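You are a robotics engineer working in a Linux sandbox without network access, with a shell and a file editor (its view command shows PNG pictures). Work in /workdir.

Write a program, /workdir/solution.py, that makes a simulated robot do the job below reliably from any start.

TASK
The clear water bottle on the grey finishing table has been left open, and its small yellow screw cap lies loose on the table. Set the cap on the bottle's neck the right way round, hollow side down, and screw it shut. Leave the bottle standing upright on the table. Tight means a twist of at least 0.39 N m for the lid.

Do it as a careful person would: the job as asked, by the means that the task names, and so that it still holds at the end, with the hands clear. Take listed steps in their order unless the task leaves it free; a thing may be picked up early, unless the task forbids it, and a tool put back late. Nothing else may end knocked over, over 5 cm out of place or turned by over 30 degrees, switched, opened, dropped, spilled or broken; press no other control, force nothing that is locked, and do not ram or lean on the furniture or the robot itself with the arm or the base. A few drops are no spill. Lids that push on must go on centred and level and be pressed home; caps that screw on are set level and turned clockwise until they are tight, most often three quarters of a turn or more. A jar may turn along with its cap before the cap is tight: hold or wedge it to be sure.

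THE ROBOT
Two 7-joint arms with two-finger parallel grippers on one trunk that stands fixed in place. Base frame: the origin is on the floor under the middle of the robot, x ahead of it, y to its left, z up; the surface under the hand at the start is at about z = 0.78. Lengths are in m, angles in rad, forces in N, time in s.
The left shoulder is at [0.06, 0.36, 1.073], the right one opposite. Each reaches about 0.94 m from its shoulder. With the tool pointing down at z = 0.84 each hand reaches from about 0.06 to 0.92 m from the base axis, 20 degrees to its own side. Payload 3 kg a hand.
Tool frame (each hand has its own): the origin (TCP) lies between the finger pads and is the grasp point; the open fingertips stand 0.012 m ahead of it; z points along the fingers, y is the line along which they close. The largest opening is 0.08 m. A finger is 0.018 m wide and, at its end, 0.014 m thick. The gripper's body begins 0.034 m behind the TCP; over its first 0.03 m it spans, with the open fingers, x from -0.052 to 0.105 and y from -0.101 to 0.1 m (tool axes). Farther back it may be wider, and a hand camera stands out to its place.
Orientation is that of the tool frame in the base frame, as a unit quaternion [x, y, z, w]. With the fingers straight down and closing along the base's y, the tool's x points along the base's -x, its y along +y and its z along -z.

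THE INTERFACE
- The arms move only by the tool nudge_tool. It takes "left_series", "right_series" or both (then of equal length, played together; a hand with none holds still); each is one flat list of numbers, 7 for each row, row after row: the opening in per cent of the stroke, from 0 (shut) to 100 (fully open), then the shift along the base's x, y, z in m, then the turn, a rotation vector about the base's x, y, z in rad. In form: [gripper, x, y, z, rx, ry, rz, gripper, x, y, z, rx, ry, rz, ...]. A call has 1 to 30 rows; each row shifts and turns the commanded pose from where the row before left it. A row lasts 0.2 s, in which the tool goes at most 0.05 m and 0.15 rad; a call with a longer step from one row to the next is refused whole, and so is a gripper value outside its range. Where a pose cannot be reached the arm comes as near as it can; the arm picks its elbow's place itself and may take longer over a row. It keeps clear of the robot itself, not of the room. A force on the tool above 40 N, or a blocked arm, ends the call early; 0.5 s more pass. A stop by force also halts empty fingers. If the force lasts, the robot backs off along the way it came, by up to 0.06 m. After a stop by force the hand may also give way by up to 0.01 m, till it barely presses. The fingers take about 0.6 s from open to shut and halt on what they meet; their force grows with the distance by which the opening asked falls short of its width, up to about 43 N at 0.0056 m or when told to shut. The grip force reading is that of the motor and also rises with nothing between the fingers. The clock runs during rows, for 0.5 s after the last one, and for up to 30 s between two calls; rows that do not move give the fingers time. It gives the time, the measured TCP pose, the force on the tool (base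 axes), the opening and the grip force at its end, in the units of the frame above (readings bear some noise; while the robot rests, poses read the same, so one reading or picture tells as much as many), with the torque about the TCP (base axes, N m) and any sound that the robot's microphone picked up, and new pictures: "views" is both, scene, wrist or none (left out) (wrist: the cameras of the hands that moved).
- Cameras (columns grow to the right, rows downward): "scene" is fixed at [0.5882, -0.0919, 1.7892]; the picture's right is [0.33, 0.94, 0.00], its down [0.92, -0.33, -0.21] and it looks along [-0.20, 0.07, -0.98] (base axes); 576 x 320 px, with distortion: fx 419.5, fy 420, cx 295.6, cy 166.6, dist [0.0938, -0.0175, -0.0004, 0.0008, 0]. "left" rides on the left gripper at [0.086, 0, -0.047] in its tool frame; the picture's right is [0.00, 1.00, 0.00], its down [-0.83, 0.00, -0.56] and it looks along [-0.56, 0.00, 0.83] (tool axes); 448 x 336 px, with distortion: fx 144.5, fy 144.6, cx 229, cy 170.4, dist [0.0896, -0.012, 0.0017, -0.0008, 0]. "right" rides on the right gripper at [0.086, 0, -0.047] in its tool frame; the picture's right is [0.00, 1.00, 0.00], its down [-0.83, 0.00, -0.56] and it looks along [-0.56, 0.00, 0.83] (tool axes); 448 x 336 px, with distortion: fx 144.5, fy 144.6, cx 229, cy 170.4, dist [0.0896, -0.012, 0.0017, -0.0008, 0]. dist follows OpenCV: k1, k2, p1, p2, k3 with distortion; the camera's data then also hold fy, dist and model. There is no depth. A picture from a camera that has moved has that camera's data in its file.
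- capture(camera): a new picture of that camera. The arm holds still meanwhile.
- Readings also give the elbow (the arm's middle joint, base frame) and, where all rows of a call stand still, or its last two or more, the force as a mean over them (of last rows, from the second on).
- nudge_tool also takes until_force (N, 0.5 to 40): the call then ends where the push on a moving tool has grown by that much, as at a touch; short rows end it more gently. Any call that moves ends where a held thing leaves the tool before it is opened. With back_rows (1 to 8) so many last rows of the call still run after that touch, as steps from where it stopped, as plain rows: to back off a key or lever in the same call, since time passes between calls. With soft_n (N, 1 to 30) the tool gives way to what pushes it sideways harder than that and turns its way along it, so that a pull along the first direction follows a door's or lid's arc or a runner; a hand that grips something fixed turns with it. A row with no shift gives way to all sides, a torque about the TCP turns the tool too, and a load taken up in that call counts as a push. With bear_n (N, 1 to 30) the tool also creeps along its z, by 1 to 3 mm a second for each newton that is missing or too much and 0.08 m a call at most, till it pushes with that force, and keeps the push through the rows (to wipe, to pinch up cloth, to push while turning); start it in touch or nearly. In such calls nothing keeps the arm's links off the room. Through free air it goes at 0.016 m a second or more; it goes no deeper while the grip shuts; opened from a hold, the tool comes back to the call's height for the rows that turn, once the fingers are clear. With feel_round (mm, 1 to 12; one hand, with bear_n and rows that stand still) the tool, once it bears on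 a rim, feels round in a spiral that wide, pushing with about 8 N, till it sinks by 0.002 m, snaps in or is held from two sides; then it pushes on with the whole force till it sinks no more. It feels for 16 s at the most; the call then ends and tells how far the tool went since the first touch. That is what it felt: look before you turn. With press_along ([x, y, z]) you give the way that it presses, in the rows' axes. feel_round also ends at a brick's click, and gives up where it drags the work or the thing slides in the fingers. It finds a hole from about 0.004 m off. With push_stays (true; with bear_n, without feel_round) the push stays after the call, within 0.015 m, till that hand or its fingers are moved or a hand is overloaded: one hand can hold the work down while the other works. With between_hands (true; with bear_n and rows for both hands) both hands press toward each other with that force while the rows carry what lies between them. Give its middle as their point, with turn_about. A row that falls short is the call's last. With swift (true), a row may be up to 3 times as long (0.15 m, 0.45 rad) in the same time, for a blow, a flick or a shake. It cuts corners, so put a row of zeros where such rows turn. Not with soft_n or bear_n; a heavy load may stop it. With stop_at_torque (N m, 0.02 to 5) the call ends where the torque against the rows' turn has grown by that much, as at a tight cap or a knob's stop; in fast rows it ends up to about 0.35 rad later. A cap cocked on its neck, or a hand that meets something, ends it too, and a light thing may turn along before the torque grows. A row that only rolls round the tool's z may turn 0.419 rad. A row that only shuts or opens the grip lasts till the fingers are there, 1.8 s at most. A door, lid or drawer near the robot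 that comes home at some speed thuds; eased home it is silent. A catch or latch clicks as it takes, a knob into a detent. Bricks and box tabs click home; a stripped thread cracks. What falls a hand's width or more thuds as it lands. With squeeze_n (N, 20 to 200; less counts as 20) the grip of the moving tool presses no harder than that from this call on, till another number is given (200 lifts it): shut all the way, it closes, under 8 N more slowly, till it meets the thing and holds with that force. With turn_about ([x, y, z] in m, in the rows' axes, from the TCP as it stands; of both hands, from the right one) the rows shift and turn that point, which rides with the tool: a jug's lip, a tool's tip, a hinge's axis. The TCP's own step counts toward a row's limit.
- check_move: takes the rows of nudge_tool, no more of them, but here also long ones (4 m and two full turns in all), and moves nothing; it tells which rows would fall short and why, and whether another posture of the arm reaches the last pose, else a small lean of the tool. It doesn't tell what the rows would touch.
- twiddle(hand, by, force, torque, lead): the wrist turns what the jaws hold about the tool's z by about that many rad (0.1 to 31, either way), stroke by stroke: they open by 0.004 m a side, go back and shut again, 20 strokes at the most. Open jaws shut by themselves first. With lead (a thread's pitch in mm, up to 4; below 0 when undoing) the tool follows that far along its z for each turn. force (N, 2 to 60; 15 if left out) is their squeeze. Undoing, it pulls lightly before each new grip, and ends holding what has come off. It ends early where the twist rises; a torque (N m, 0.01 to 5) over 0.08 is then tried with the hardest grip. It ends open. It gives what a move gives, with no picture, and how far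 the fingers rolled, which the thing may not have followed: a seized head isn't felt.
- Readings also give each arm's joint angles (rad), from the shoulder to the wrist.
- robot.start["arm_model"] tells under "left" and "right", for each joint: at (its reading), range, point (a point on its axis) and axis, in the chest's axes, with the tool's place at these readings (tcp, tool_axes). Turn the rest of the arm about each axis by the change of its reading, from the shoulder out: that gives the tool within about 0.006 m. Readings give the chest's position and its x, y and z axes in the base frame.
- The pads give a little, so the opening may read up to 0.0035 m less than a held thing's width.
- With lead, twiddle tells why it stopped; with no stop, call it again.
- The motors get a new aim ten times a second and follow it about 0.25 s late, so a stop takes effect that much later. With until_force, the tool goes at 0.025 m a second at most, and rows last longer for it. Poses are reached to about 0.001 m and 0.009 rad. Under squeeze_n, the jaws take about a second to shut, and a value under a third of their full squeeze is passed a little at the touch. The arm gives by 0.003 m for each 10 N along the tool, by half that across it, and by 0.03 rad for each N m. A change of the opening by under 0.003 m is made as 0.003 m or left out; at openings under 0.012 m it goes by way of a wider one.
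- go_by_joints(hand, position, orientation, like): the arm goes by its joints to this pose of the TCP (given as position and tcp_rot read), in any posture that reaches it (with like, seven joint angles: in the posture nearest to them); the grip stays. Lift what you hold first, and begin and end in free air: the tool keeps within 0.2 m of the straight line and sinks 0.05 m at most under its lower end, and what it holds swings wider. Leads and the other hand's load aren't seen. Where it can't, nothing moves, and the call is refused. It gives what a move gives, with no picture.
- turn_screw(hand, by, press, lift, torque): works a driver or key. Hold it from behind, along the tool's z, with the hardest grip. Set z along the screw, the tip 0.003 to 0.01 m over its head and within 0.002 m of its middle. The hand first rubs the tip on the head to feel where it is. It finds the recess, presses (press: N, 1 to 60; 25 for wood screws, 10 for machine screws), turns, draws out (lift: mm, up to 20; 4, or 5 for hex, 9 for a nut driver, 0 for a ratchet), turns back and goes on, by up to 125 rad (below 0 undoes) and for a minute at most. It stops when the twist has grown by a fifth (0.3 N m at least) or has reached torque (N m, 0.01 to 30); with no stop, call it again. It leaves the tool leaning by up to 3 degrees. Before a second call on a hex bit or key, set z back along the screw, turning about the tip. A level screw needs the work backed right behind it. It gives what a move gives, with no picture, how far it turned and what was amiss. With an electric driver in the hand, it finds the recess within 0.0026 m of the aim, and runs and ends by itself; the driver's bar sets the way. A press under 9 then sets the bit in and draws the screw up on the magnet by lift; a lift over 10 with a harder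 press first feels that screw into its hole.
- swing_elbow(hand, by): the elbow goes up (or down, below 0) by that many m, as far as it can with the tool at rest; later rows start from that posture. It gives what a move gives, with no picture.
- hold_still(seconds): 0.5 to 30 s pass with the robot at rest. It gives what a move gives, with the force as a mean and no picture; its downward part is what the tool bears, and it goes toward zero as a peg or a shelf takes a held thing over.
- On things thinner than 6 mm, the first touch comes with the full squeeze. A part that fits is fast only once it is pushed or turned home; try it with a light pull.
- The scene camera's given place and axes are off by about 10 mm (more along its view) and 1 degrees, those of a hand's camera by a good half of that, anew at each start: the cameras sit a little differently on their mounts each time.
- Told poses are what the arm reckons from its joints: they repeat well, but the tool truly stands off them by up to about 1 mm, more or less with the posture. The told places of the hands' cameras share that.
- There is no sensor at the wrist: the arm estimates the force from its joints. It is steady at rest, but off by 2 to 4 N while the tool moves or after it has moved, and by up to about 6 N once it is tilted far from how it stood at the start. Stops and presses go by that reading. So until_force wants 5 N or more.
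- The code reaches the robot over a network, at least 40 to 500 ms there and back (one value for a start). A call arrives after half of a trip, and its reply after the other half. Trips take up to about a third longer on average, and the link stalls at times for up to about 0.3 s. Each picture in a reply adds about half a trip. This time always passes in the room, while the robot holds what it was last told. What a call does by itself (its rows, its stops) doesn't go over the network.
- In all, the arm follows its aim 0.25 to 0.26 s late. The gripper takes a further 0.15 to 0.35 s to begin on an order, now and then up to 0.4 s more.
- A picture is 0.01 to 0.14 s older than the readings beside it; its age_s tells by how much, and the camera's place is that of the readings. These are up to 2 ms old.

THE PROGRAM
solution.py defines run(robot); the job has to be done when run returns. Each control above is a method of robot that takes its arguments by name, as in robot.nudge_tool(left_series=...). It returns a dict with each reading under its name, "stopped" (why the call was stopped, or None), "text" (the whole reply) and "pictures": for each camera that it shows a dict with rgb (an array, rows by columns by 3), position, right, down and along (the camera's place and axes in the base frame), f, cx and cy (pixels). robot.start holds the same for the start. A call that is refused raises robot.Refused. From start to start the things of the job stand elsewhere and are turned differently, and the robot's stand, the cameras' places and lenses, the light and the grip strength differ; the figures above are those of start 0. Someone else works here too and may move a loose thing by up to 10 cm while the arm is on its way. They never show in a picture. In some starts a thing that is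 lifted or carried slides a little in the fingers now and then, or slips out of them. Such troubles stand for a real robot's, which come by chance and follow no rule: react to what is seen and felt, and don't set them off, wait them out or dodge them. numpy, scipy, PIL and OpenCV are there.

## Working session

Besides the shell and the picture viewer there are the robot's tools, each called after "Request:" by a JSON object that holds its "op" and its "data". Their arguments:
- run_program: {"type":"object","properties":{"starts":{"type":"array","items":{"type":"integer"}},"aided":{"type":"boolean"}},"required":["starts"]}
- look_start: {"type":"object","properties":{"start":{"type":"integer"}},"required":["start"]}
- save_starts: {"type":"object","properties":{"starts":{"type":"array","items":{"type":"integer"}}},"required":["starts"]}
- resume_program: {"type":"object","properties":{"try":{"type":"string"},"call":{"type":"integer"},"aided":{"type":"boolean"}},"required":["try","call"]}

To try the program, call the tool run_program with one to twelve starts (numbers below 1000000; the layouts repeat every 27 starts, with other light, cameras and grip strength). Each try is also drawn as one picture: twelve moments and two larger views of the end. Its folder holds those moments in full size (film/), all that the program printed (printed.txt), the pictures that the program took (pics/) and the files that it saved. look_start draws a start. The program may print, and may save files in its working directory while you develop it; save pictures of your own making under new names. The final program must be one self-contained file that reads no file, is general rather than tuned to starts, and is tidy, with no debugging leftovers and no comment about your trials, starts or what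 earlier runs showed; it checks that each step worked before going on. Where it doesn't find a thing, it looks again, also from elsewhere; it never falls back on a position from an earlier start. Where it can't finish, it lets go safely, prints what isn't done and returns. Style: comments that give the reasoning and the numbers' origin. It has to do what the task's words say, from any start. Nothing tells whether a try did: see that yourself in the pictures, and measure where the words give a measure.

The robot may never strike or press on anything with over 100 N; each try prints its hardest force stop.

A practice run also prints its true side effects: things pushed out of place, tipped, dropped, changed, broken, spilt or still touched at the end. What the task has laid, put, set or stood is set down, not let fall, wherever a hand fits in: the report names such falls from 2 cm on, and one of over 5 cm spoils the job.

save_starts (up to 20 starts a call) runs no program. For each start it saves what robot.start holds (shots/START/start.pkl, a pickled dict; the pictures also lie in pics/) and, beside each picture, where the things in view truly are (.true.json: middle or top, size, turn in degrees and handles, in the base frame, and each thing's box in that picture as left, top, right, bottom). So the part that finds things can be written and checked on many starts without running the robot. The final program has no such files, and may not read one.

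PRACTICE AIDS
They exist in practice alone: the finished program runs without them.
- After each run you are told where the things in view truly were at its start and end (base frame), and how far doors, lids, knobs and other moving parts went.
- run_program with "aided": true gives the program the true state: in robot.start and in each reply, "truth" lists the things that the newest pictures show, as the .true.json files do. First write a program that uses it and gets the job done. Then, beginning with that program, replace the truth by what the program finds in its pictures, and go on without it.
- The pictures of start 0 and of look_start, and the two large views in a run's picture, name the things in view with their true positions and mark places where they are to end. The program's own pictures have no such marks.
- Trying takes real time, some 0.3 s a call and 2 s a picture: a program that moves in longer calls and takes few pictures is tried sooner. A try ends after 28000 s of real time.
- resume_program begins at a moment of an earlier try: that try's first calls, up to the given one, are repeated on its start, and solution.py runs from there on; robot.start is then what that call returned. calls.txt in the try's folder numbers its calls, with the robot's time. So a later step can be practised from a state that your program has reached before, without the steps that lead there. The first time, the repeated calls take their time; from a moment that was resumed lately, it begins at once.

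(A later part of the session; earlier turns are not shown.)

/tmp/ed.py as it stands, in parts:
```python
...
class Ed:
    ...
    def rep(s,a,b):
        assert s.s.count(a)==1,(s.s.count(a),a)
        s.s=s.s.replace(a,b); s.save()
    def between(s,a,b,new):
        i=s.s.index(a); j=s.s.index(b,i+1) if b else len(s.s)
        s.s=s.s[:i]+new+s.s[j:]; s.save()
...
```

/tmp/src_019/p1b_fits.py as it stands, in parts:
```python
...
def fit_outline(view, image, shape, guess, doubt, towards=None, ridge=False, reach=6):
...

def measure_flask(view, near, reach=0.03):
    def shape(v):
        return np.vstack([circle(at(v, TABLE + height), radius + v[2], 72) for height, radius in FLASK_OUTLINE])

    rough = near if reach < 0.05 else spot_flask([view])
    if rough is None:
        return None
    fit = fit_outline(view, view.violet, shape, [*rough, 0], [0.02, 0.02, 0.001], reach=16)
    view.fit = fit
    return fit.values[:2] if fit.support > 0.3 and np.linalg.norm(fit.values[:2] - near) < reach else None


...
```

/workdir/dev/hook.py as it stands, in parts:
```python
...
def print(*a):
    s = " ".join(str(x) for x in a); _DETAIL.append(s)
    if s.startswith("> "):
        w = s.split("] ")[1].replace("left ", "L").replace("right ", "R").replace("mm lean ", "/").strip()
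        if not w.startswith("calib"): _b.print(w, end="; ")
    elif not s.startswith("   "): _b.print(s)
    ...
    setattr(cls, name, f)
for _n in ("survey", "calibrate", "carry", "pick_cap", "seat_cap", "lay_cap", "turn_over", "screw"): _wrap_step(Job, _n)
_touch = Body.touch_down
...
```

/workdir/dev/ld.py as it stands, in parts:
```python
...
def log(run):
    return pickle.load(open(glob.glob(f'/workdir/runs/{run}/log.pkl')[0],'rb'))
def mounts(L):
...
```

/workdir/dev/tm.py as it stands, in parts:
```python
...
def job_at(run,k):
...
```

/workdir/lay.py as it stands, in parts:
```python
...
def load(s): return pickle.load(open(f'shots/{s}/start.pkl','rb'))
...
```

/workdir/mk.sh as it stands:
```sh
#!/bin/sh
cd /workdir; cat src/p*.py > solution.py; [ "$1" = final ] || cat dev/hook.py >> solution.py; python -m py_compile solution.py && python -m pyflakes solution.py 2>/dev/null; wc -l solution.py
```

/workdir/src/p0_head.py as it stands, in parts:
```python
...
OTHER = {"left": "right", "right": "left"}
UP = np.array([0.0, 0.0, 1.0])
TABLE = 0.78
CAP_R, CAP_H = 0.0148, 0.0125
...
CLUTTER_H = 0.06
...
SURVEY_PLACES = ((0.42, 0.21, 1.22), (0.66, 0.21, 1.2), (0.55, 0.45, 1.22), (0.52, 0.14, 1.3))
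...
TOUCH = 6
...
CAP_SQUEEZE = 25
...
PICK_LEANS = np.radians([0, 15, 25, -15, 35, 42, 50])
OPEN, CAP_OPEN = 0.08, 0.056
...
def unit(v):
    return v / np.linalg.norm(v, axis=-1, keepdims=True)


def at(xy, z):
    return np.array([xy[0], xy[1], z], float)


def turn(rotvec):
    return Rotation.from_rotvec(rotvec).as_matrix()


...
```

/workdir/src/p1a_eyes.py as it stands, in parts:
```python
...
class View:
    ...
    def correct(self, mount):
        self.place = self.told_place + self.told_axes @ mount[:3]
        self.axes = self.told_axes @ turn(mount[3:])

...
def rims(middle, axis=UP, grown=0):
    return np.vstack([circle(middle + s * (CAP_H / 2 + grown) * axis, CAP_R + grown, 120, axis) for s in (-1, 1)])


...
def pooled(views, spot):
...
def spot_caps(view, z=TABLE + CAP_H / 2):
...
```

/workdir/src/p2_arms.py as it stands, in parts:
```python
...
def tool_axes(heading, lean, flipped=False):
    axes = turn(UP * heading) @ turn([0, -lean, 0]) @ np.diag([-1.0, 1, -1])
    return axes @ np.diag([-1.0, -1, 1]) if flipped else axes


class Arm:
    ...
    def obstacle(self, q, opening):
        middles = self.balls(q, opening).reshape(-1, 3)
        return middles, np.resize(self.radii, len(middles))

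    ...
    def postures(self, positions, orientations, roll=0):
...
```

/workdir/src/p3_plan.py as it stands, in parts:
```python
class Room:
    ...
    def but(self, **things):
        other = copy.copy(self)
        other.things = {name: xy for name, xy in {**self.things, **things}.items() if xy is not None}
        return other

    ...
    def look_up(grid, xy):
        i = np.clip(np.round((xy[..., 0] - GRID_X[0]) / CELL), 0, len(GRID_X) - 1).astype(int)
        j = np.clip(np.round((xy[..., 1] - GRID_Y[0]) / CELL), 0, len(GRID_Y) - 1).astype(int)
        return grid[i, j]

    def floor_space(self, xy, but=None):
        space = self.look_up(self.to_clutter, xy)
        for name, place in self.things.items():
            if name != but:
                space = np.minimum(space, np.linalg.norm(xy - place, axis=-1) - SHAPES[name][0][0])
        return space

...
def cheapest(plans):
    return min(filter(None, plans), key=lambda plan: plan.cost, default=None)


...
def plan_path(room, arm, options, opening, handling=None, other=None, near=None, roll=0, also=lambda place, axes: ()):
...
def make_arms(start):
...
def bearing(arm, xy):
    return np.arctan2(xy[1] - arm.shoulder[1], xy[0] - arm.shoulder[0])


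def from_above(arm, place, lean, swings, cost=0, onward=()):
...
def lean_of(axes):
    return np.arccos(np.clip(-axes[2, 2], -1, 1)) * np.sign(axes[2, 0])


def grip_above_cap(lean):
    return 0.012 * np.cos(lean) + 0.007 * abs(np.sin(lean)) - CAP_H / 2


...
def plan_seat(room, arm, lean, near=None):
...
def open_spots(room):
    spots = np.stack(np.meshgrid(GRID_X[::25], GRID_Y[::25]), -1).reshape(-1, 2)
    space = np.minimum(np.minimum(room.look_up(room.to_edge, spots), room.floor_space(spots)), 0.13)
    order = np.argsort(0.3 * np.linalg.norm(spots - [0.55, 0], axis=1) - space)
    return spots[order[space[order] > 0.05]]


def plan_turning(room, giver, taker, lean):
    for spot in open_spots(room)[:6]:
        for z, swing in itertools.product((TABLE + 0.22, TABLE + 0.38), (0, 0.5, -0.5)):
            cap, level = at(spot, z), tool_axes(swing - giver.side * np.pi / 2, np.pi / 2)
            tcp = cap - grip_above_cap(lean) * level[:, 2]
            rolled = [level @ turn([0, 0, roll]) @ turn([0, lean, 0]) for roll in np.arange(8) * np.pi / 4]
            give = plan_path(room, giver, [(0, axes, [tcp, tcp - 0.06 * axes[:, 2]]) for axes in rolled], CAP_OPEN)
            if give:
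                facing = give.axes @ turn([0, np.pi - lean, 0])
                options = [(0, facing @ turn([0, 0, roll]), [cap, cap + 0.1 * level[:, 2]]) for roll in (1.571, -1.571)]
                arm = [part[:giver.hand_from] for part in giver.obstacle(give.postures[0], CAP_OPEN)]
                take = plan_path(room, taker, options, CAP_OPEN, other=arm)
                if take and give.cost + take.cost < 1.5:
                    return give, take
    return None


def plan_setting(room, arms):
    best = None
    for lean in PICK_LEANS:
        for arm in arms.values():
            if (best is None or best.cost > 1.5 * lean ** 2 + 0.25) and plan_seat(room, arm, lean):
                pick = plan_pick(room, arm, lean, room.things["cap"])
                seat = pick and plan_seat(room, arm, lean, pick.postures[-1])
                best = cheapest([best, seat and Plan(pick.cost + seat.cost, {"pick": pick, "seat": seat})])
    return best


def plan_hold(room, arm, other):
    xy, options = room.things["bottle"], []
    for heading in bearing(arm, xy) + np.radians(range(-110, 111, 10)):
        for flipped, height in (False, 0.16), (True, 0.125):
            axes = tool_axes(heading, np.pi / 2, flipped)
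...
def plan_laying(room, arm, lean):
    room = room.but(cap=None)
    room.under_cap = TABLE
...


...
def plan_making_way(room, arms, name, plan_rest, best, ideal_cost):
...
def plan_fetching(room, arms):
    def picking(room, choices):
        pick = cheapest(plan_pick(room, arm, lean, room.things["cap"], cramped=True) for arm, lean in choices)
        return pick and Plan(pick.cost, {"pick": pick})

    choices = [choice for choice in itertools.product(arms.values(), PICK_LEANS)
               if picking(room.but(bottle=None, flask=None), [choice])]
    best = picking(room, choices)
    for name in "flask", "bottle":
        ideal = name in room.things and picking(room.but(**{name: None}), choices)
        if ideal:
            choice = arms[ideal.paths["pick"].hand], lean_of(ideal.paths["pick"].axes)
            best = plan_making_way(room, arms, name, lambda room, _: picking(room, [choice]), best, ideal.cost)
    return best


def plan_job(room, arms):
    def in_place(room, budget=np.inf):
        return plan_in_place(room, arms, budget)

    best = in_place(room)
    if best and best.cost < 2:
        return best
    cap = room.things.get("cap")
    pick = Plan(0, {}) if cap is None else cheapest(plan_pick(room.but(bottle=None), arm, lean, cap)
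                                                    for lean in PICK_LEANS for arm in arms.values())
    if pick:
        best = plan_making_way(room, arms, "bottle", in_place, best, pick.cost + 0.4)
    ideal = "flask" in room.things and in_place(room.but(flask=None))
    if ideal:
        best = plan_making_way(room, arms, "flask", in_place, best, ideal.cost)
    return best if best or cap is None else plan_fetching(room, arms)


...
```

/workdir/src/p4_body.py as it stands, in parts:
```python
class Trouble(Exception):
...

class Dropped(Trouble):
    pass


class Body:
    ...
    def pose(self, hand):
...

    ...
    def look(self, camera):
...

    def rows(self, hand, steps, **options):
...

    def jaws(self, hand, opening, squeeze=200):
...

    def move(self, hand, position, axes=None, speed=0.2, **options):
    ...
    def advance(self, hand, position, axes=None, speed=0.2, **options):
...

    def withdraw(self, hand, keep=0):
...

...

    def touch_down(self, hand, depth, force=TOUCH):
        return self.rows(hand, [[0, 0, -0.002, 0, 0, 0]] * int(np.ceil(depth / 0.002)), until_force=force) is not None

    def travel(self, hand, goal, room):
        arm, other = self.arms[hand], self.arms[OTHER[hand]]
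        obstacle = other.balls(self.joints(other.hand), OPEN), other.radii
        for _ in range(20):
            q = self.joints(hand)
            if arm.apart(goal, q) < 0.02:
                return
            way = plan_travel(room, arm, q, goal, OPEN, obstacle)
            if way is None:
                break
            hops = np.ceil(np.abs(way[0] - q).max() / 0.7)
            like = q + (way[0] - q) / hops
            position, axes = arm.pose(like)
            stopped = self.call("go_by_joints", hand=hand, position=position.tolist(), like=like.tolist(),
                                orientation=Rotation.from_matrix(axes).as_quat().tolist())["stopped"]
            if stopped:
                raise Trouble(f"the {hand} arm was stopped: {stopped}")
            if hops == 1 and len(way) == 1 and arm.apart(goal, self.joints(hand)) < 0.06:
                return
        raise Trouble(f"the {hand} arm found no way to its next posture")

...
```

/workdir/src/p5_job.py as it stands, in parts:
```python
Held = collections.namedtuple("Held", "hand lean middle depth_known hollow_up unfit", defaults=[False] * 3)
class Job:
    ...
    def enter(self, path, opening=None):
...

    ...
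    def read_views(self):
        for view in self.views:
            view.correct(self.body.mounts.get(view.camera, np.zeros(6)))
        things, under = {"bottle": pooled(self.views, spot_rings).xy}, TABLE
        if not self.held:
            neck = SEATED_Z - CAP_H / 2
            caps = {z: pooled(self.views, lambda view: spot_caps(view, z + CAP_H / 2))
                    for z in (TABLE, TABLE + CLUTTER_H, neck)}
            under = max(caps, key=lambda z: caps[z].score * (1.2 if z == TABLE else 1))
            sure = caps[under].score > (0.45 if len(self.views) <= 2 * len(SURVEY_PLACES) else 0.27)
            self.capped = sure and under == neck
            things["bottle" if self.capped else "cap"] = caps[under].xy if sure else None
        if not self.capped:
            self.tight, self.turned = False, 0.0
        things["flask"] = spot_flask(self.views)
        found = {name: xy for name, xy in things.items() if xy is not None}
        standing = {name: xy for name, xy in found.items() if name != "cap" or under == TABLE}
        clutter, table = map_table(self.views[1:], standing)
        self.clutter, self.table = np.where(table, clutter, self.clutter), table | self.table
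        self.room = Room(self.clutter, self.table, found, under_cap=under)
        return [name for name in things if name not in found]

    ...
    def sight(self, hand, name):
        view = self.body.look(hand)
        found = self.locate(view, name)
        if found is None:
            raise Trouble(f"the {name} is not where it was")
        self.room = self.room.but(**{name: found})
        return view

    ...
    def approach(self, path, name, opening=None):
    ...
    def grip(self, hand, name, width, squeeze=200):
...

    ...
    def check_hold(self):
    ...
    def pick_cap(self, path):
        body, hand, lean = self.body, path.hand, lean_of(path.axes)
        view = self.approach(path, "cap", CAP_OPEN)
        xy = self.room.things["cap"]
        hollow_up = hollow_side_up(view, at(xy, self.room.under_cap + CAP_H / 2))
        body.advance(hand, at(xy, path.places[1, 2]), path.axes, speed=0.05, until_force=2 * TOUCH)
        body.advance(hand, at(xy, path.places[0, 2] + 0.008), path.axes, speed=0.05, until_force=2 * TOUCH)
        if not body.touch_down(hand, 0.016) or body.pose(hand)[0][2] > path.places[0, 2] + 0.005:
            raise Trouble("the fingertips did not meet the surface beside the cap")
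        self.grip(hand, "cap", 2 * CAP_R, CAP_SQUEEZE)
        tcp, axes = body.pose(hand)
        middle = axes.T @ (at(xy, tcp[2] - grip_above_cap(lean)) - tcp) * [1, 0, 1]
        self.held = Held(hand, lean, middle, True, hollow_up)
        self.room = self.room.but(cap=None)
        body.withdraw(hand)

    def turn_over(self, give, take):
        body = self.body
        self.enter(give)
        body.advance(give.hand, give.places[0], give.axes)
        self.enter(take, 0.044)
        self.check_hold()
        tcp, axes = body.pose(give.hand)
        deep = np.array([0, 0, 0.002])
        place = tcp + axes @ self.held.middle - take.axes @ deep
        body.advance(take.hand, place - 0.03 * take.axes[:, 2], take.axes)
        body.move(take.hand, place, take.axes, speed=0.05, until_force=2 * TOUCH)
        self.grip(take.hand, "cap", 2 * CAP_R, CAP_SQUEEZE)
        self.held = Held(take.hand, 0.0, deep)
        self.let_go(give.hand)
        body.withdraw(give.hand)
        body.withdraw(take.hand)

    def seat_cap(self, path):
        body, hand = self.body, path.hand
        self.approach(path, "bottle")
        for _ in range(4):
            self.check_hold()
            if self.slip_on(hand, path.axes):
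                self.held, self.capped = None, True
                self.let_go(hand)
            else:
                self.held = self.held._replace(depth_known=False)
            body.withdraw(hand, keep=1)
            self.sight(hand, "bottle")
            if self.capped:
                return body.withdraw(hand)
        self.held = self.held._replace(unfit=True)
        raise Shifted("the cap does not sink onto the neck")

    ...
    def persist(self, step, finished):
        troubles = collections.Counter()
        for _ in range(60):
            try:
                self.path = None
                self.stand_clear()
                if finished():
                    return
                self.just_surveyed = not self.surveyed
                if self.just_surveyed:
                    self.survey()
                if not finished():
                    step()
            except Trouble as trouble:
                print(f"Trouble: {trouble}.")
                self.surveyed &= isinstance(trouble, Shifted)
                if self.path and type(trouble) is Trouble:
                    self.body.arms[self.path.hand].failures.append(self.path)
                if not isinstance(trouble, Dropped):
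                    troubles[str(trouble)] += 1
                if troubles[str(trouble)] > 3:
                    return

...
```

```bash
cd /workdir/dev && export OMP_NUM_THREADS=1 && python - <<'E'
from ed import Ed
e=Ed('src/p1b_fits.py')
e.rep("def measure_flask(","""def measure_standing_cap(view, near, z):
    def shape(v):
        return rims(at(v, z + CAP_R), turn(v[2] * UP)[:, 0], v[3])

    fit = max((fit_outline(view, view.yellow, shape, [*near, yaw, 0], [0.01, 0.01, 0.3, 0.0005], reach=16)
               for yaw in np.radians(range(0, 180, 30))), key=lambda fit: fit.support)
    view.fit = fit
    return fit.values[:3] if fit.support > 0.75 and abs(fit.values[3]) < 0.0015 else None


def measure_flask(""")
e=Ed('src/p3_plan.py')
e.between("def plan_turning(","def plan_setting","""def plan_turning(room, giver, taker, lean):
    leans = [lean for lean in PICK_LEANS[:5] if plan_seat(room, taker, lean)] \\
        or [lean for lean in PICK_LEANS[:5] if plan_laying(room, taker, lean)]
    for z, spot, swing in itertools.product((TABLE + 0.22, TABLE + 0.38), open_spots(room)[:8], (0, 0.5, -0.5, 1, -1)):
        cap, level = at(spot, z), tool_axes(swing - giver.side * np.pi / 2, np.pi / 2)
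        along, tcp = level[:, 2], cap - grip_above_cap(lean) * level[:, 2]
        rolled = [level @ turn([0, 0, roll]) @ turn([0, lean, 0]) for roll in np.radians(range(0, 360, 45))]
        give = plan_path(room, giver, [(0, axes, [tcp - 0.1 * along, tcp]) for axes in rolled], CAP_OPEN)
        if give:
            facing = [give.axes @ turn([0, np.pi - lean, 0]) @ turn([0, 0, way * np.pi / 2]) for way in (1, -1)]
            options = [(new ** 2, axes @ turn([0, new, 0]), [cap, cap + 0.1 * along]) for axes in facing for new in leans]
            arm = [part[:giver.hand_from] for part in giver.obstacle(give.postures[1], CAP_OPEN)]
            take = options and plan_path(room, taker, options, CAP_OPEN, other=arm)
            if take and give.cost + take.cost < 1.5:
                return give, take
    return None


def plan_toppling(room, arm, lean, yaw):
    rim = at(room.things["cap"], room.under_cap + 1.5 * CAP_R + CAP_H / 2 + grip_above_cap(lean))
    options = []
    for swing, side in itertools.product(range(-180, 180, 15), range(0, 360, 90)):
        push = turn((bearing(arm, rim) + np.radians(swing + side)) * UP)[:, 0]
        askew, ahead = turn(yaw * UP)[:, 1] @ push, (rim + 0.03 * push)[:2]
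        space = min(room.floor_space(ahead, "cap"), room.look_up(room.to_edge, ahead), 0.08)
        if abs(askew) < 0.45:
            cost = lean ** 2 + 5 * askew ** 2 + 10 * (np.linalg.norm(ahead) - 2 * space)
            options += from_above(arm, rim - 0.03 * push, lean, [swing], cost, onward=[rim + 0.003 * push])
    return options and plan_path(room.but(cap=None), arm, options, 0)


""")
e.between("    best = picking(room, choices)","def plan_job","""    best = picking(room, choices)
    for name, later in ("flask", {}), ("bottle", {}), ("flask", {"bottle": None}), ("bottle", {"flask": None}):
        ideal = name in room.things and not (later and best) and picking(room.but(**later, **{name: None}), choices)
        if ideal:
            choice = arms[ideal.paths["pick"].hand], lean_of(ideal.paths["pick"].axes)
            best = plan_making_way(room, arms, name, lambda room, _: picking(room.but(**later), [choice]),
                                   best, ideal.cost)
    return best


""")
e=Ed('src/p4_body.py')
e.between("    def touch_down(","    def travel","""    def touch_down(self, hand, depth, force=TOUCH):
        count = min(round(depth / 0.001), 30)
        return self.rows(hand, [[0, 0, -depth / count, 0, 0, 0]] * count, until_force=force) is not None

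""")
e=Ed('src/p5_job.py')
e.between("            caps = {z:","            self.capped = sure","""            weights = {TABLE: 1, TABLE + CLUTTER_H: 0.8, neck: 0.6}
            caps = {z: pooled(self.views, lambda view: spot_caps(view, z + CAP_H / 2)) for z in weights}
            score, under = max((weights[z] * caps[z].score, z) for z in weights)
            sure = score > (0.45 if len(self.views) <= 2 * len(SURVEY_PLACES) else 0.27)
""")
e.between("    def turn_over(","    def seat_cap","""    def topple_cap(self, yaw):
        body = self.body
        path = cheapest(plan_toppling(self.room, arm, lean, yaw) for arm in body.arms.values() for lean in PICK_LEANS)
        if path is None:
            raise Trouble("the cap stands on its side where no finger gets at it")
        self.enter(path)
        body.jaws(path.hand, 0)
        body.advance(path.hand, path.places[3], path.axes)
        for place in path.places[2::-1]:
            body.advance(path.hand, place, path.axes, speed=0.05, until_force=2 * TOUCH)
        self.surveyed = False

    def turn_over(self, give, take):
        body = self.body
        self.enter(give)
        body.trails[give.hand] = []
        self.enter(take, 0.044)
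        self.check_hold()
        tcp, axes = body.pose(give.hand)
        middle, along = tcp + axes @ self.held.middle, unit(take.places[1] - take.places[0])
        body.advance(take.hand, middle + 0.03 * along, take.axes)
        body.move(take.hand, middle + 0.002 * along, take.axes, speed=0.05, until_force=2 * TOUCH)
        self.grip(take.hand, "cap", 2 * CAP_R, CAP_SQUEEZE)
        down = -along @ take.axes
        self.held = Held(take.hand, np.arctan2(-down[0], down[2]), 0.002 * down)
        body.trails = {give.hand: [(give.places[0], give.axes)]}

""")
e.rep("""        view = self.approach(path, "cap", CAP_OPEN)
        xy = self.room.things["cap"]
""","""        try:
            view = self.approach(path, "cap", CAP_OPEN)
        except Missing:
            standing = measure_standing_cap(body.look(hand), self.room.things["cap"], self.room.under_cap)
            if standing is None:
                raise
            self.room = self.room.but(cap=standing[:2])
            body.withdraw(hand)
            return self.topple_cap(standing[2])
        xy = self.room.things["cap"]
""")
e.rep("""        self.room = self.room.but(cap=None)
        body.withdraw(hand)
""","""        self.room = self.room.but(cap=None)
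        return body.withdraw(hand)
""")
e.rep('raise Trouble(f"the {name} is not where it was")','raise Missing(f"the {name} is not where it was")')
e.rep("type(trouble) is Trouble:","not isinstance(trouble, (Shifted, Dropped)):")
e=Ed('src/p4_body.py')
e.rep("class Dropped(","class Missing(Trouble):\n    pass\n\n\nclass Dropped(")
e=Ed('dev/hook.py')
e.rep('"turn_over", "screw")','"turn_over", "topple_cap", "screw")')
E
python - <<'E'
from tm import *
import time
def f(p): return '%s %2.0fmm l%2.0f c%.1f'%(p.hand[0],p.clearance*1e3,np.degrees(lean_of(p.axes)),p.cost)
J,G=job_at('020_start125',2)
for e in log('020_start125')['log']:
    if e['n'] in (141,172,199,226):
        v=View(e['cam'],e['pic']); v.correct(J.body.mounts[e['cam']]); r=measure_standing_cap(v,J.room.things['cap'],TABLE); print(r,v.fit.support,e['true']['cap'])
p=cheapest(plan_toppling(J.room,a,l,r[2]) for a in J.body.arms.values() for l in PICK_LEANS); print(f(p),p.places)
J,G=job_at('020_start123',1); t0=time.time(); p=plan_job(J.room,J.body.arms); print(p and ' | '.join(k+' '+f(v) for k,v in p.paths.items()),time.time()-t0)
E
cat > t23.py <<'E'
from ld import *
import time
RM=pickle.load(open('rooms.pkl','rb'))
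for s,d in list(RM.items())[int(sys.argv[1])::2]:
    room=Room(d['clutter'],d['table'],d['th']).but(cap=None); A=make_arms(d['start']); out=[]; t0=time.time()
    for h,l in ('left',0),('left',35),('left',50),('right',0),('right',35):
        p=plan_turning(room,A[h],A[OTHER[h]],np.radians(l))
        if p:
            t=p[1]; dn=-unit(t.places[1]-t.places[0])@t.axes; tl=np.arctan2(-dn[0],dn[2])
            out.append('%s%d:z%.0f e%.0f l%.0f%s'%(h[0],l,(t.places[0,2]-TABLE)*100,100*room.look_up(room.to_edge,t.places[0,:2]),np.degrees(tl),'' if plan_seat(room,A[t.hand],tl) else '(lay)'))
        else: out.append(f'{h[0]}{l}:NO')
    print(s,' '.join(out),'%.0fs'%(time.time()-t0),flush=True)
E
(timeout 400 python t23.py 0 > /tmp/a.txt & timeout 400 python t23.py 1 > /tmp/b.txt; wait); cat /tmp/a.txt /tmp/b.txt | sort -n
```

```text
[ 0.748  0.103 -0.996] 0.9791666666666666 (array([0.747, 0.103, 0.796]), 90, 33.0)
[ 0.748  0.103 -0.999] 0.9583333333333334 (array([0.747, 0.103, 0.796]), 90, 33.0)
[ 0.748  0.103 -0.994] 0.9791666666666666 (array([0.747, 0.103, 0.796]), 90, 33.0)
[ 0.748  0.103 -0.991] 0.9791666666666666 (array([0.747, 0.103, 0.796]), 90, 33.0)
l 28mm l 0 c7.8 [[0.749 0.107 0.814]
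 [0.77  0.081 0.814]
 [0.77  0.081 0.834]
 [0.77  0.081 0.879]
 [0.705 0.107 1.11 ]]
flask r 126mm l 0 c0.0 | pick r 20mm l25 c2.4 4.921873331069946
0 l0:z22 e17 l35 l35:z38 e17 l-15 l50:z22 e17 l35 r0:z38 e17 l0 r35:z22 e17 l15 6s
1 l0:z22 e9 l15 l35:z22 e13 l35 l50:z22 e13 l35 r0:z22 e13 l25 r35:z22 e13 l25 3s
2 l0:z38 e17 l-15 l35:z38 e17 l0 l50:z38 e17 l-15 r0:z38 e17 l35 r35:z38 e17 l35 5s
3 l0:z38 e7 l-15 l35:z38 e7 l0 l50:z38 e7 l0 r0:z38 e7 l25 r35:z38 e7 l-15 5s
4 l0:z22 e17 l25 l35:z22 e17 l25 l50:z22 e17 l25 r0:z22 e13 l25 r35:z22 e17 l0 3s
5 l0:z22 e12 l-0 l35:z22 e12 l-0 l50:z22 e12 l0 r0:z22 e12 l-15 r35:z22 e12 l-15 3s
6 l0:z22 e16 l-15(lay) l35:z22 e16 l-15(lay) l50:z22 e16 l-15(lay) r0:z22 e16 l0(lay) r35:z22 e16 l25(lay) 13s
7 l0:z38 e11 l-0 l35:z38 e11 l-0 l50:z38 e11 l-0 r0:z38 e11 l-15(lay) r35:z22 e17 l15(lay) 9s
8 l0:z38 e14 l0 l35:z38 e14 l0 l50:z38 e14 l0 r0:z38 e14 l0 r35:z38 e14 l0 5s
9 l0:z38 e9 l15 l35:z38 e9 l25 l50:z38 e9 l25 r0:z38 e9 l15(lay) r35:z38 e9 l0(lay) 12s
10 l0:z38 e15 l-15 l35:z38 e15 l-15 l50:z38 e15 l-15 r0:z38 e15 l25 r35:z38 e15 l25 5s
11 l0:z22 e15 l35 l35:z22 e15 l35 l50:z22 e15 l35 r0:z22 e15 l-0(lay) r35:z22 e15 l0(lay) 8s
12 l0:z38 e14 l15(lay) l35:z38 e14 l0(lay) l50:z22 e7 l-15(lay) r0:z38 e14 l0(lay) r35:z22 e17 l15(lay) 16s
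13 l0:z22 e14 l35 l35:z22 e11 l35 l50:z22 e14 l35 r0:z38 e14 l0 r35:z22 e14 l0 2s
14 l0:z22 e8 l0 l35:z22 e15 l0 l50:z22 e15 l0 r0:z22 e15 l35 r35:z38 e15 l35 3s
15 l0:z22 e19 l-15 l35:z22 e19 l-15 l50:z22 e19 l-15 r0:z22 e19 l0(lay) r35:z22 e19 l0(lay) 8s
16 l0:z22 e19 l0 l35:z38 e8 l-15 l50:z38 e8 l-15 r0:z22 e19 l-0 r35:z22 e19 l-0 3s
17 l0:z22 e14 l25 l35:z22 e14 l25 l50:z22 e14 l25 r0:z22 e14 l-0(lay) r35:z22 e14 l0(lay) 9s
18 l0:z22 e14 l25 l35:z22 e14 l25 l50:z22 e14 l25 r0:z22 e14 l25 r35:z22 e14 l25 2s
19 l0:z38 e17 l0 l35:z22 e17 l35 l50:z22 e17 l35 r0:z38 e17 l-0 r35:z22 e17 l35 5s
20 l0:z22 e15 l0 l35:z22 e15 l0 l50:z22 e15 l0 r0:z22 e15 l0 r35:z22 e15 l0 2s
21 l0:z22 e13 l0 l35:z22 e13 l0 l50:z22 e13 l0 r0:z22 e13 l35 r35:z22 e13 l35 2s
22 l0:z38 e12 l15 l35:z38 e12 l15 l50:z38 e12 l15 r0:z38 e12 l0(lay) r35:z38 e12 l0(lay) 9s
23 l0:z22 e17 l-15 l35:z22 e17 l35 l50:z22 e17 l-15 r0:z38 e17 l-0(lay) r35:z22 e17 l0(lay) 10s
24 l0:z38 e12 l15 l35:z38 e12 l0 l50:z38 e12 l-15 r0:z38 e12 l25 r35:z38 e12 l25 4s
25 l0:z38 e12 l15 l35:z38 e12 l15 l50:z22 e7 l35 r0:z38 e12 l35 r35:z22 e8 l35 5s
26 l0:z22 e13 l15 l35:z22 e13 l15 l50:z22 e13 l15 r0:z38 e13 l35 r35:z38 e13 l35 3s
```

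```bash
cd /workdir && cat mk.sh && wc -l src/*.py && cat src/p0_head.py src/p1a_eyes.py
```

```text
#!/bin/sh
cd /workdir; cat src/p*.py > solution.py; [ "$1" = final ] || cat dev/hook.py >> solution.py; python -m py_compile solution.py && python -m pyflakes solution.py 2>/dev/null; wc -l solution.py
   67 src/p0_head.py
  207 src/p1a_eyes.py
  116 src/p1b_fits.py
  144 src/p2_arms.py
  365 src/p3_plan.py
  117 src/p4_body.py
  436 src/p5_job.py
 1452 total
"""Screw the loose yellow cap onto the clear water bottle."""
import collections
import copy
import itertools

import cv2
import numpy as np
from scipy import ndimage, sparse
from scipy.optimize import least_squares
from scipy.spatial.transform import Rotation

HANDS = ("left", "right")
OTHER = {"left": "right", "right": "left"}
UP = np.array([0.0, 0.0, 1.0])

TABLE = 0.78
CAP_R, CAP_H = 0.0148, 0.0125
BOTTLE_R, BOTTLE_H = 0.0375, 0.258
RING_R, RING_Z = 0.015, TABLE + 0.2445
FLASK_R, FLASK_H = 0.038, 0.252
FLASK_PROFILE = ((0.01, 0.030), (0.05, 0.031), (0.10, 0.028), (0.16, 0.034), (0.21, 0.020), (0.245, 0.019))
FLASK_OUTLINE = ((0.003, 0.031), (0.02, 0.035), (0.05, 0.0345), (0.135, 0.036), (0.152, 0.037), (0.17, 0.036),
                 (0.225, 0.022), (0.245, 0.0215), (0.252, 0.019))
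CLUTTER_H = 0.06
SHEET = np.array([0.21, 0.297])
SHAPES = {"bottle": ((BOTTLE_R, TABLE + 0.195), (0.028, TABLE + 0.222), (0.018, TABLE + 0.265)),
          "flask": ((FLASK_R + 0.002, TABLE + 0.19), (0.033, TABLE + 0.212), (0.025, TABLE + FLASK_H)),
          "cap": ((CAP_R, TABLE + CAP_H),)}

SEATED_Z = TABLE + BOTTLE_H
CARRY_Z = {"bottle": TABLE + 0.25, "flask": TABLE + 0.24}
CARRY_WIDTH = {"bottle": 0.028, "flask": 0.0455}
SURVEY_PLACES = ((0.42, 0.21, 1.22), (0.66, 0.21, 1.2), (0.55, 0.45, 1.22), (0.52, 0.14, 1.3))
LEAD = 0.0035 / (2 * np.pi)
TOUCH = 6
LIFT = 0.03
HOVER = 0.022
CAP_SQUEEZE = 25
TIGHT = 0.39
SIGHTINGS = ((0.1, 0, 0), (0.1, 0, 1), (0.01, -0.04, 1), (0.01, 0.07, 0.4), (0, 0, 0), (0.01, -0.04, -0.4),
             (0.01, 0.06, -1), (0.1, 0, -1))
PICK_LEANS = np.radians([0, 15, 25, -15, 35, 42, 50])
OPEN, CAP_OPEN = 0.08, 0.056
CLEAR, ROOMY = 0.02, 0.05
SLACK = 0.15
LEEWAY = 0.04
TRAVEL_Z = TABLE + 0.33

CELL = 0.002
GRID_X, GRID_Y = np.arange(0.15, 1.10, CELL), np.arange(-0.65, 0.80, CELL)


def unit(v):
    return v / np.linalg.norm(v, axis=-1, keepdims=True)


def at(xy, z):
    return np.array([xy[0], xy[1], z], float)


def turn(rotvec):
    return Rotation.from_rotvec(rotvec).as_matrix()


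def turn_between(a, b):
    return Rotation.from_matrix(b @ np.swapaxes(a, -1, -2)).as_rotvec()


Found = collections.namedtuple("Found", "xy score")


class View:
    def __init__(self, camera, picture):
        self.camera = camera
        self.told_place = np.array(picture["position"], float)
        self.told_axes = Rotation.from_matrix(np.array([picture[k] for k in ("right", "down", "along")]).T).as_matrix()
        self.focal = np.array([picture["f"], picture.get("fy", picture["f"])], float)
        self.middle = np.array([picture["cx"], picture["cy"]], float)
        self.dist = np.array(picture.get("dist", np.zeros(5)), float)
        self.finger_row = int(self.middle[1] + 0.33 * self.focal[1])
        self.correct(np.zeros(6))
        rgb = np.asarray(picture["rgb"], np.float32)[..., :3]
        self.size = np.array(rgb.shape[1::-1])
        self.glare = rgb.min(2) > 249
        top = rgb.max(2)
        grey = (top - rgb.min(2) < 0.25 * top) & (top >= np.percentile(top, 60)) & (top < 250)
        cast = np.median(rgb[grey], axis=0) if grey.any() else np.ones(3, np.float32)
        self.rgb = rgb * (cast.mean() / cast)
        r, g, b = np.moveaxis(self.rgb, 2, 0)
        self.yellow = np.minimum(r, g) - b
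        self.level = self.rgb.max(2) + 15
        self.purple = (np.minimum(r, b) - g > 0.08 * self.level) & (b - g > 0.2 * self.level)
        self.violet = 100 * (b - g) / self.level

    def correct(self, mount):
        self.place = self.told_place + self.told_axes @ mount[:3]
        self.axes = self.told_axes @ turn(mount[3:])

    def project(self, points):
        c = (points - self.place) @ self.axes
        depth = np.maximum(c[..., 2], 1e-3)
        x, y = c[..., 0] / depth, c[..., 1] / depth
        r2 = np.minimum(x * x + y * y, 5.0)
        k1, k2, p1, p2, k3 = self.dist
        radial = 1 + r2 * (k1 + r2 * (k2 + r2 * k3))
        u = x * radial + 2 * p1 * x * y + p2 * (r2 + 2 * x * x)
        v = y * radial + 2 * p2 * x * y + p1 * (r2 + 2 * y * y)
        uv = np.stack([u, v], -1) * self.focal + self.middle
        return np.where(c[..., 2:] > 1e-3, uv, -1e4)

    def on_plane(self, uv, z):
        matrix = np.array([[self.focal[0], 0, self.middle[0]], [0, self.focal[1], self.middle[1]], [0, 0, 1]])
        x, y = cv2.undistortPoints(np.array(uv, float).reshape(1, 1, 2), matrix, self.dist).ravel()
        ray = self.axes @ [x, y, 1]
        return self.place + ray * (z - self.place[2]) / min(ray[2], -1e-6)

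    def shows(self, uv, border=0):
        return np.all((uv >= border) & (uv <= self.size - 1 - border), axis=-1)

    def sample(self, image, uv):
        uv = np.clip(uv, -1e4, 1e4).astype(np.float32)
        flat = uv if uv.ndim == 3 else uv.reshape(1, -1, 2)
        return cv2.remap(image.astype(np.float32), flat, None, cv2.INTER_LINEAR).reshape(uv.shape[:-1])

    def grid_pixels(self, z, step=1):
        x, y = np.meshgrid(GRID_X[::step], GRID_Y[::step], indexing="ij")
        return self.project(np.stack([x, y, np.full_like(x, z)], -1))


def circle(centre, radius, count=48, axis=UP):
    a = unit(np.cross(axis, [1.0, 0, 0] if abs(axis[0]) < 0.9 else [0, 1.0, 0]))
    angle = np.arange(count)[:, None] * 2 * np.pi / count
    return centre + radius * (np.cos(angle) * a + np.sin(angle) * np.cross(axis, a))


def rims(middle, axis=UP, grown=0):
    return np.vstack([circle(middle + s * (CAP_H / 2 + grown) * axis, CAP_R + grown, 120, axis) for s in (-1, 1)])


def band(inner, outer, cell=CELL):
    n = int(np.ceil(outer / cell))
    r = cell * np.hypot(*np.mgrid[-n:n + 1, -n:n + 1])
    kernel = ((r >= inner) & (r <= outer)).astype(np.float32)
    return kernel / kernel.sum()


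def peaks(score, least, count=4, step=1):
    score, found = score.copy(), []
    while len(found) < count and score.max() > least:
        i, j = np.unravel_index(score.argmax(), score.shape)
        found.append((np.array([GRID_X[i * step], GRID_Y[j * step]]), float(score[i, j])))
        n = int(0.04 / (CELL * step))
        score[max(i - n, 0):i + n + 1, max(j - n, 0):j + n + 1] = -np.inf
    return found


def pooled(views, spot):
    findings = [(xy, score * (0.3 if view.camera == "scene" else 1)) for view in views for xy, score in spot(view)]
    best = Found(None, 0)
    for here, _ in findings:
        places, scores = (np.array(a) for a in zip(*(f for f in findings if np.linalg.norm(f[0] - here) < 0.03)))
        middle = np.average(places, axis=0, weights=scores ** 2)
        score = np.sum(scores / (1 + np.sum((places - middle) ** 2, 1) / 0.015 ** 2))
        best = max(best, Found(middle, score), key=lambda found: found.score)
    return best


def spot_caps(view, z=TABLE + CAP_H / 2):
    tint, found = view.yellow / view.level, []
    for least in (0.3, 0.19, 0.11):
        count, labels, stats, middles = cv2.connectedComponentsWithStats((tint > least).astype(np.uint8))
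        for k in 1 + np.flatnonzero(stats[1:, 4] >= 6):
            place = view.on_plane(middles[k], z)
            if not (GRID_X[0] < place[0] < GRID_X[-1] and GRID_Y[0] < place[1] < GRID_Y[-1]) \
                    or any(np.linalg.norm(place[:2] - xy) < 0.02 for xy, _ in found):
                continue
            outline = view.project(rims(place))
            expected = cv2.contourArea(cv2.convexHull(outline.astype(np.float32)))
            hull = cv2.convexHull(np.argwhere(labels == k).astype(np.float32))
            if 0.6 < stats[k, 4] / max(expected, 1) < 1.8 and stats[k, 4] > 0.85 * cv2.contourArea(hull) \
                    and view.shows(outline).all():
                around = view.sample(tint, view.project(circle(place, 2.2 * CAP_R)))
                contrast = np.percentile(tint[labels == k], 75) - 2 * np.median(np.abs(around))
                if contrast > 0.1:
                    found.append((place[:2], float(contrast)))
    return found


def spot_rings(view):
    uv = view.grid_pixels(RING_Z)
    tint = view.sample(np.clip(view.yellow / view.level, 0, 0.4), uv)
    on = cv2.filter2D(tint, -1, band(RING_R - 0.003, RING_R + 0.002))
    inside = cv2.filter2D(tint, -1, band(0, RING_R - 0.008))
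    outside = cv2.filter2D(tint, -1, band(RING_R + 0.007, RING_R + 0.014))
    return peaks(np.where(view.shows(uv, 4), on - 0.7 * inside - 1.5 * outside, 0), 0.025)


def spot_flask(views):
    step, votes = 2, 0
    for view in views:
        hits = [cv2.filter2D(view.sample(view.purple, view.grid_pixels(TABLE + h, step)), -1,
                             band(0.6 * r, r, CELL * step)) for h, r in FLASK_PROFILE]
        votes = votes + np.mean(hits, axis=0) ** 2 * (0.3 if view.camera == "scene" else 1)
    found = peaks(cv2.GaussianBlur(votes, (0, 0), 1), 0.25, 1, step)
    return found[0][0] if found else None


def outside_sheet(offsets, yaw):
    return np.max(np.abs(offsets @ turn(yaw * UP)[:2, :2]) - SHEET / 2, axis=-1)


def spot_stack(views):
    slopes = seen = 0
    for view in views:
        uv = view.grid_pixels(TABLE + CLUTTER_H)
        inside = view.shows(uv, 6) & (uv[..., 1] < view.finger_row)
        slope = np.array(np.gradient(cv2.GaussianBlur(view.sample(np.log(view.rgb.mean(2) + 10), uv), (0, 0), 1.5)))
        slopes, seen = slopes + inside * slope / (np.hypot(*slope) + 0.006), seen + inside
    inflow = -sum(np.gradient(slopes[k] / np.maximum(seen, 2), axis=k) for k in (0, 1))
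    offsets, stack, least = CELL * np.moveaxis(np.mgrid[-95:96, -95:96], 0, -1), None, 0.33
    for yaw in np.radians(range(0, 180, 2)):
        sheet = (outside_sheet(offsets, yaw) < 0) * CELL / (2 * SHEET.sum())
        for xy, score in peaks(cv2.filter2D(inflow, -1, sheet, borderType=cv2.BORDER_CONSTANT), least, 1):
            stack, least = (xy, yaw), score
    return stack


def map_table(views, things):
    x, y = np.meshgrid(GRID_X, GRID_Y, indexing="ij")
    seeds = np.zeros(x.shape, bool)
    for xy in things.values():
        seeds |= np.abs(np.hypot(x - xy[0], y - xy[1]) - 0.055) < 0.01
    patches = []
    for view in views:
        smooth = cv2.GaussianBlur(view.rgb, (0, 0), 1.2)
        light = np.log(smooth.mean(2) + 10)
        slope = np.hypot(cv2.Sobel(light, -1, 1, 0), cv2.Sobel(light, -1, 0, 1)) / 8
        calm = (slope < 0.014) & (np.ptp(smooth, axis=2) < 0.13 * smooth.max(2)) & ~view.glare
        hidden = (view.purple | view.glare).astype(np.uint8)
        for radius, top in SHAPES["bottle"] if "bottle" in things else ():
            ends = np.vstack([circle(at(things["bottle"], z), radius + 0.004) for z in (TABLE, top)])
            cv2.fillConvexPoly(hidden, cv2.convexHull(view.project(ends).astype(np.int32)), 1)
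        hidden[view.finger_row:] = 1
        labels = cv2.connectedComponents(ndimage.binary_opening(calm).astype(np.uint8), connectivity=4)[1]
        uv = view.grid_pixels(TABLE)
        inside = view.shows(uv, 2) & (view.sample(ndimage.maximum_filter(hidden, 9), uv) == 0)
        patches.append((labels, inside, tuple(np.round(uv[inside]).astype(int).T[::-1])))
    seen = sum(inside.astype(int) for _, inside, _ in patches)
    for _ in range(3):
        yes = np.zeros(x.shape, int)
        for labels, inside, pixels in patches:
            hits = np.bincount(labels[pixels][seeds[inside]], minlength=labels.max() + 1)
            hits[0] = 0
            cells = np.bincount(labels[pixels], minlength=labels.max() + 1)
            table = ((hits >= 100) & ((hits == hits.max()) | (hits > 0.5 * cells)))[labels]
            yes[inside] += ndimage.minimum_filter(ndimage.maximum_filter(table, 7), 5)[pixels]
        seeds = (yes >= 2) | (yes > 0.4 * seen)
    parts, _ = ndimage.label(ndimage.minimum_filter((yes >= 2) & (yes > 0.4 * seen), 5))
    outline = np.zeros(x.shape, np.uint8)
    main = np.bincount(parts.ravel())[parts] * (parts > 0) > 0.15 ** 2 / CELL ** 2
    if main.any():
        cv2.fillConvexPoly(outline, cv2.convexHull(np.argwhere(main)[:, ::-1].astype(np.int32)), 1)
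    outline = ndimage.maximum_filter(outline, 5) > 0
    unseen = (yes == 0) & (seen < 2)
    for name, xy in things.items():
        unseen |= np.hypot(x - xy[0], y - xy[1]) < SHAPES[name][0][0] + 0.02
    bare = (seeds | ~outline)[tuple(ndimage.distance_transform_edt(unseen, return_indices=True)[1])]
    lumps, _ = ndimage.label(ndimage.binary_opening(outline & ~bare, iterations=2))
    clutter = (lumps > 0) & (np.bincount(lumps.ravel())[lumps] >= 0.075 ** 2 / CELL ** 2)
    stack = spot_stack(views)
    if stack:
        outside = outside_sheet(np.stack([x, y], -1) - stack[0], stack[1])
        clutter = (clutter & (outside > 0.08)) | (outside < 0.008)
    return clutter, outline | clutter
```

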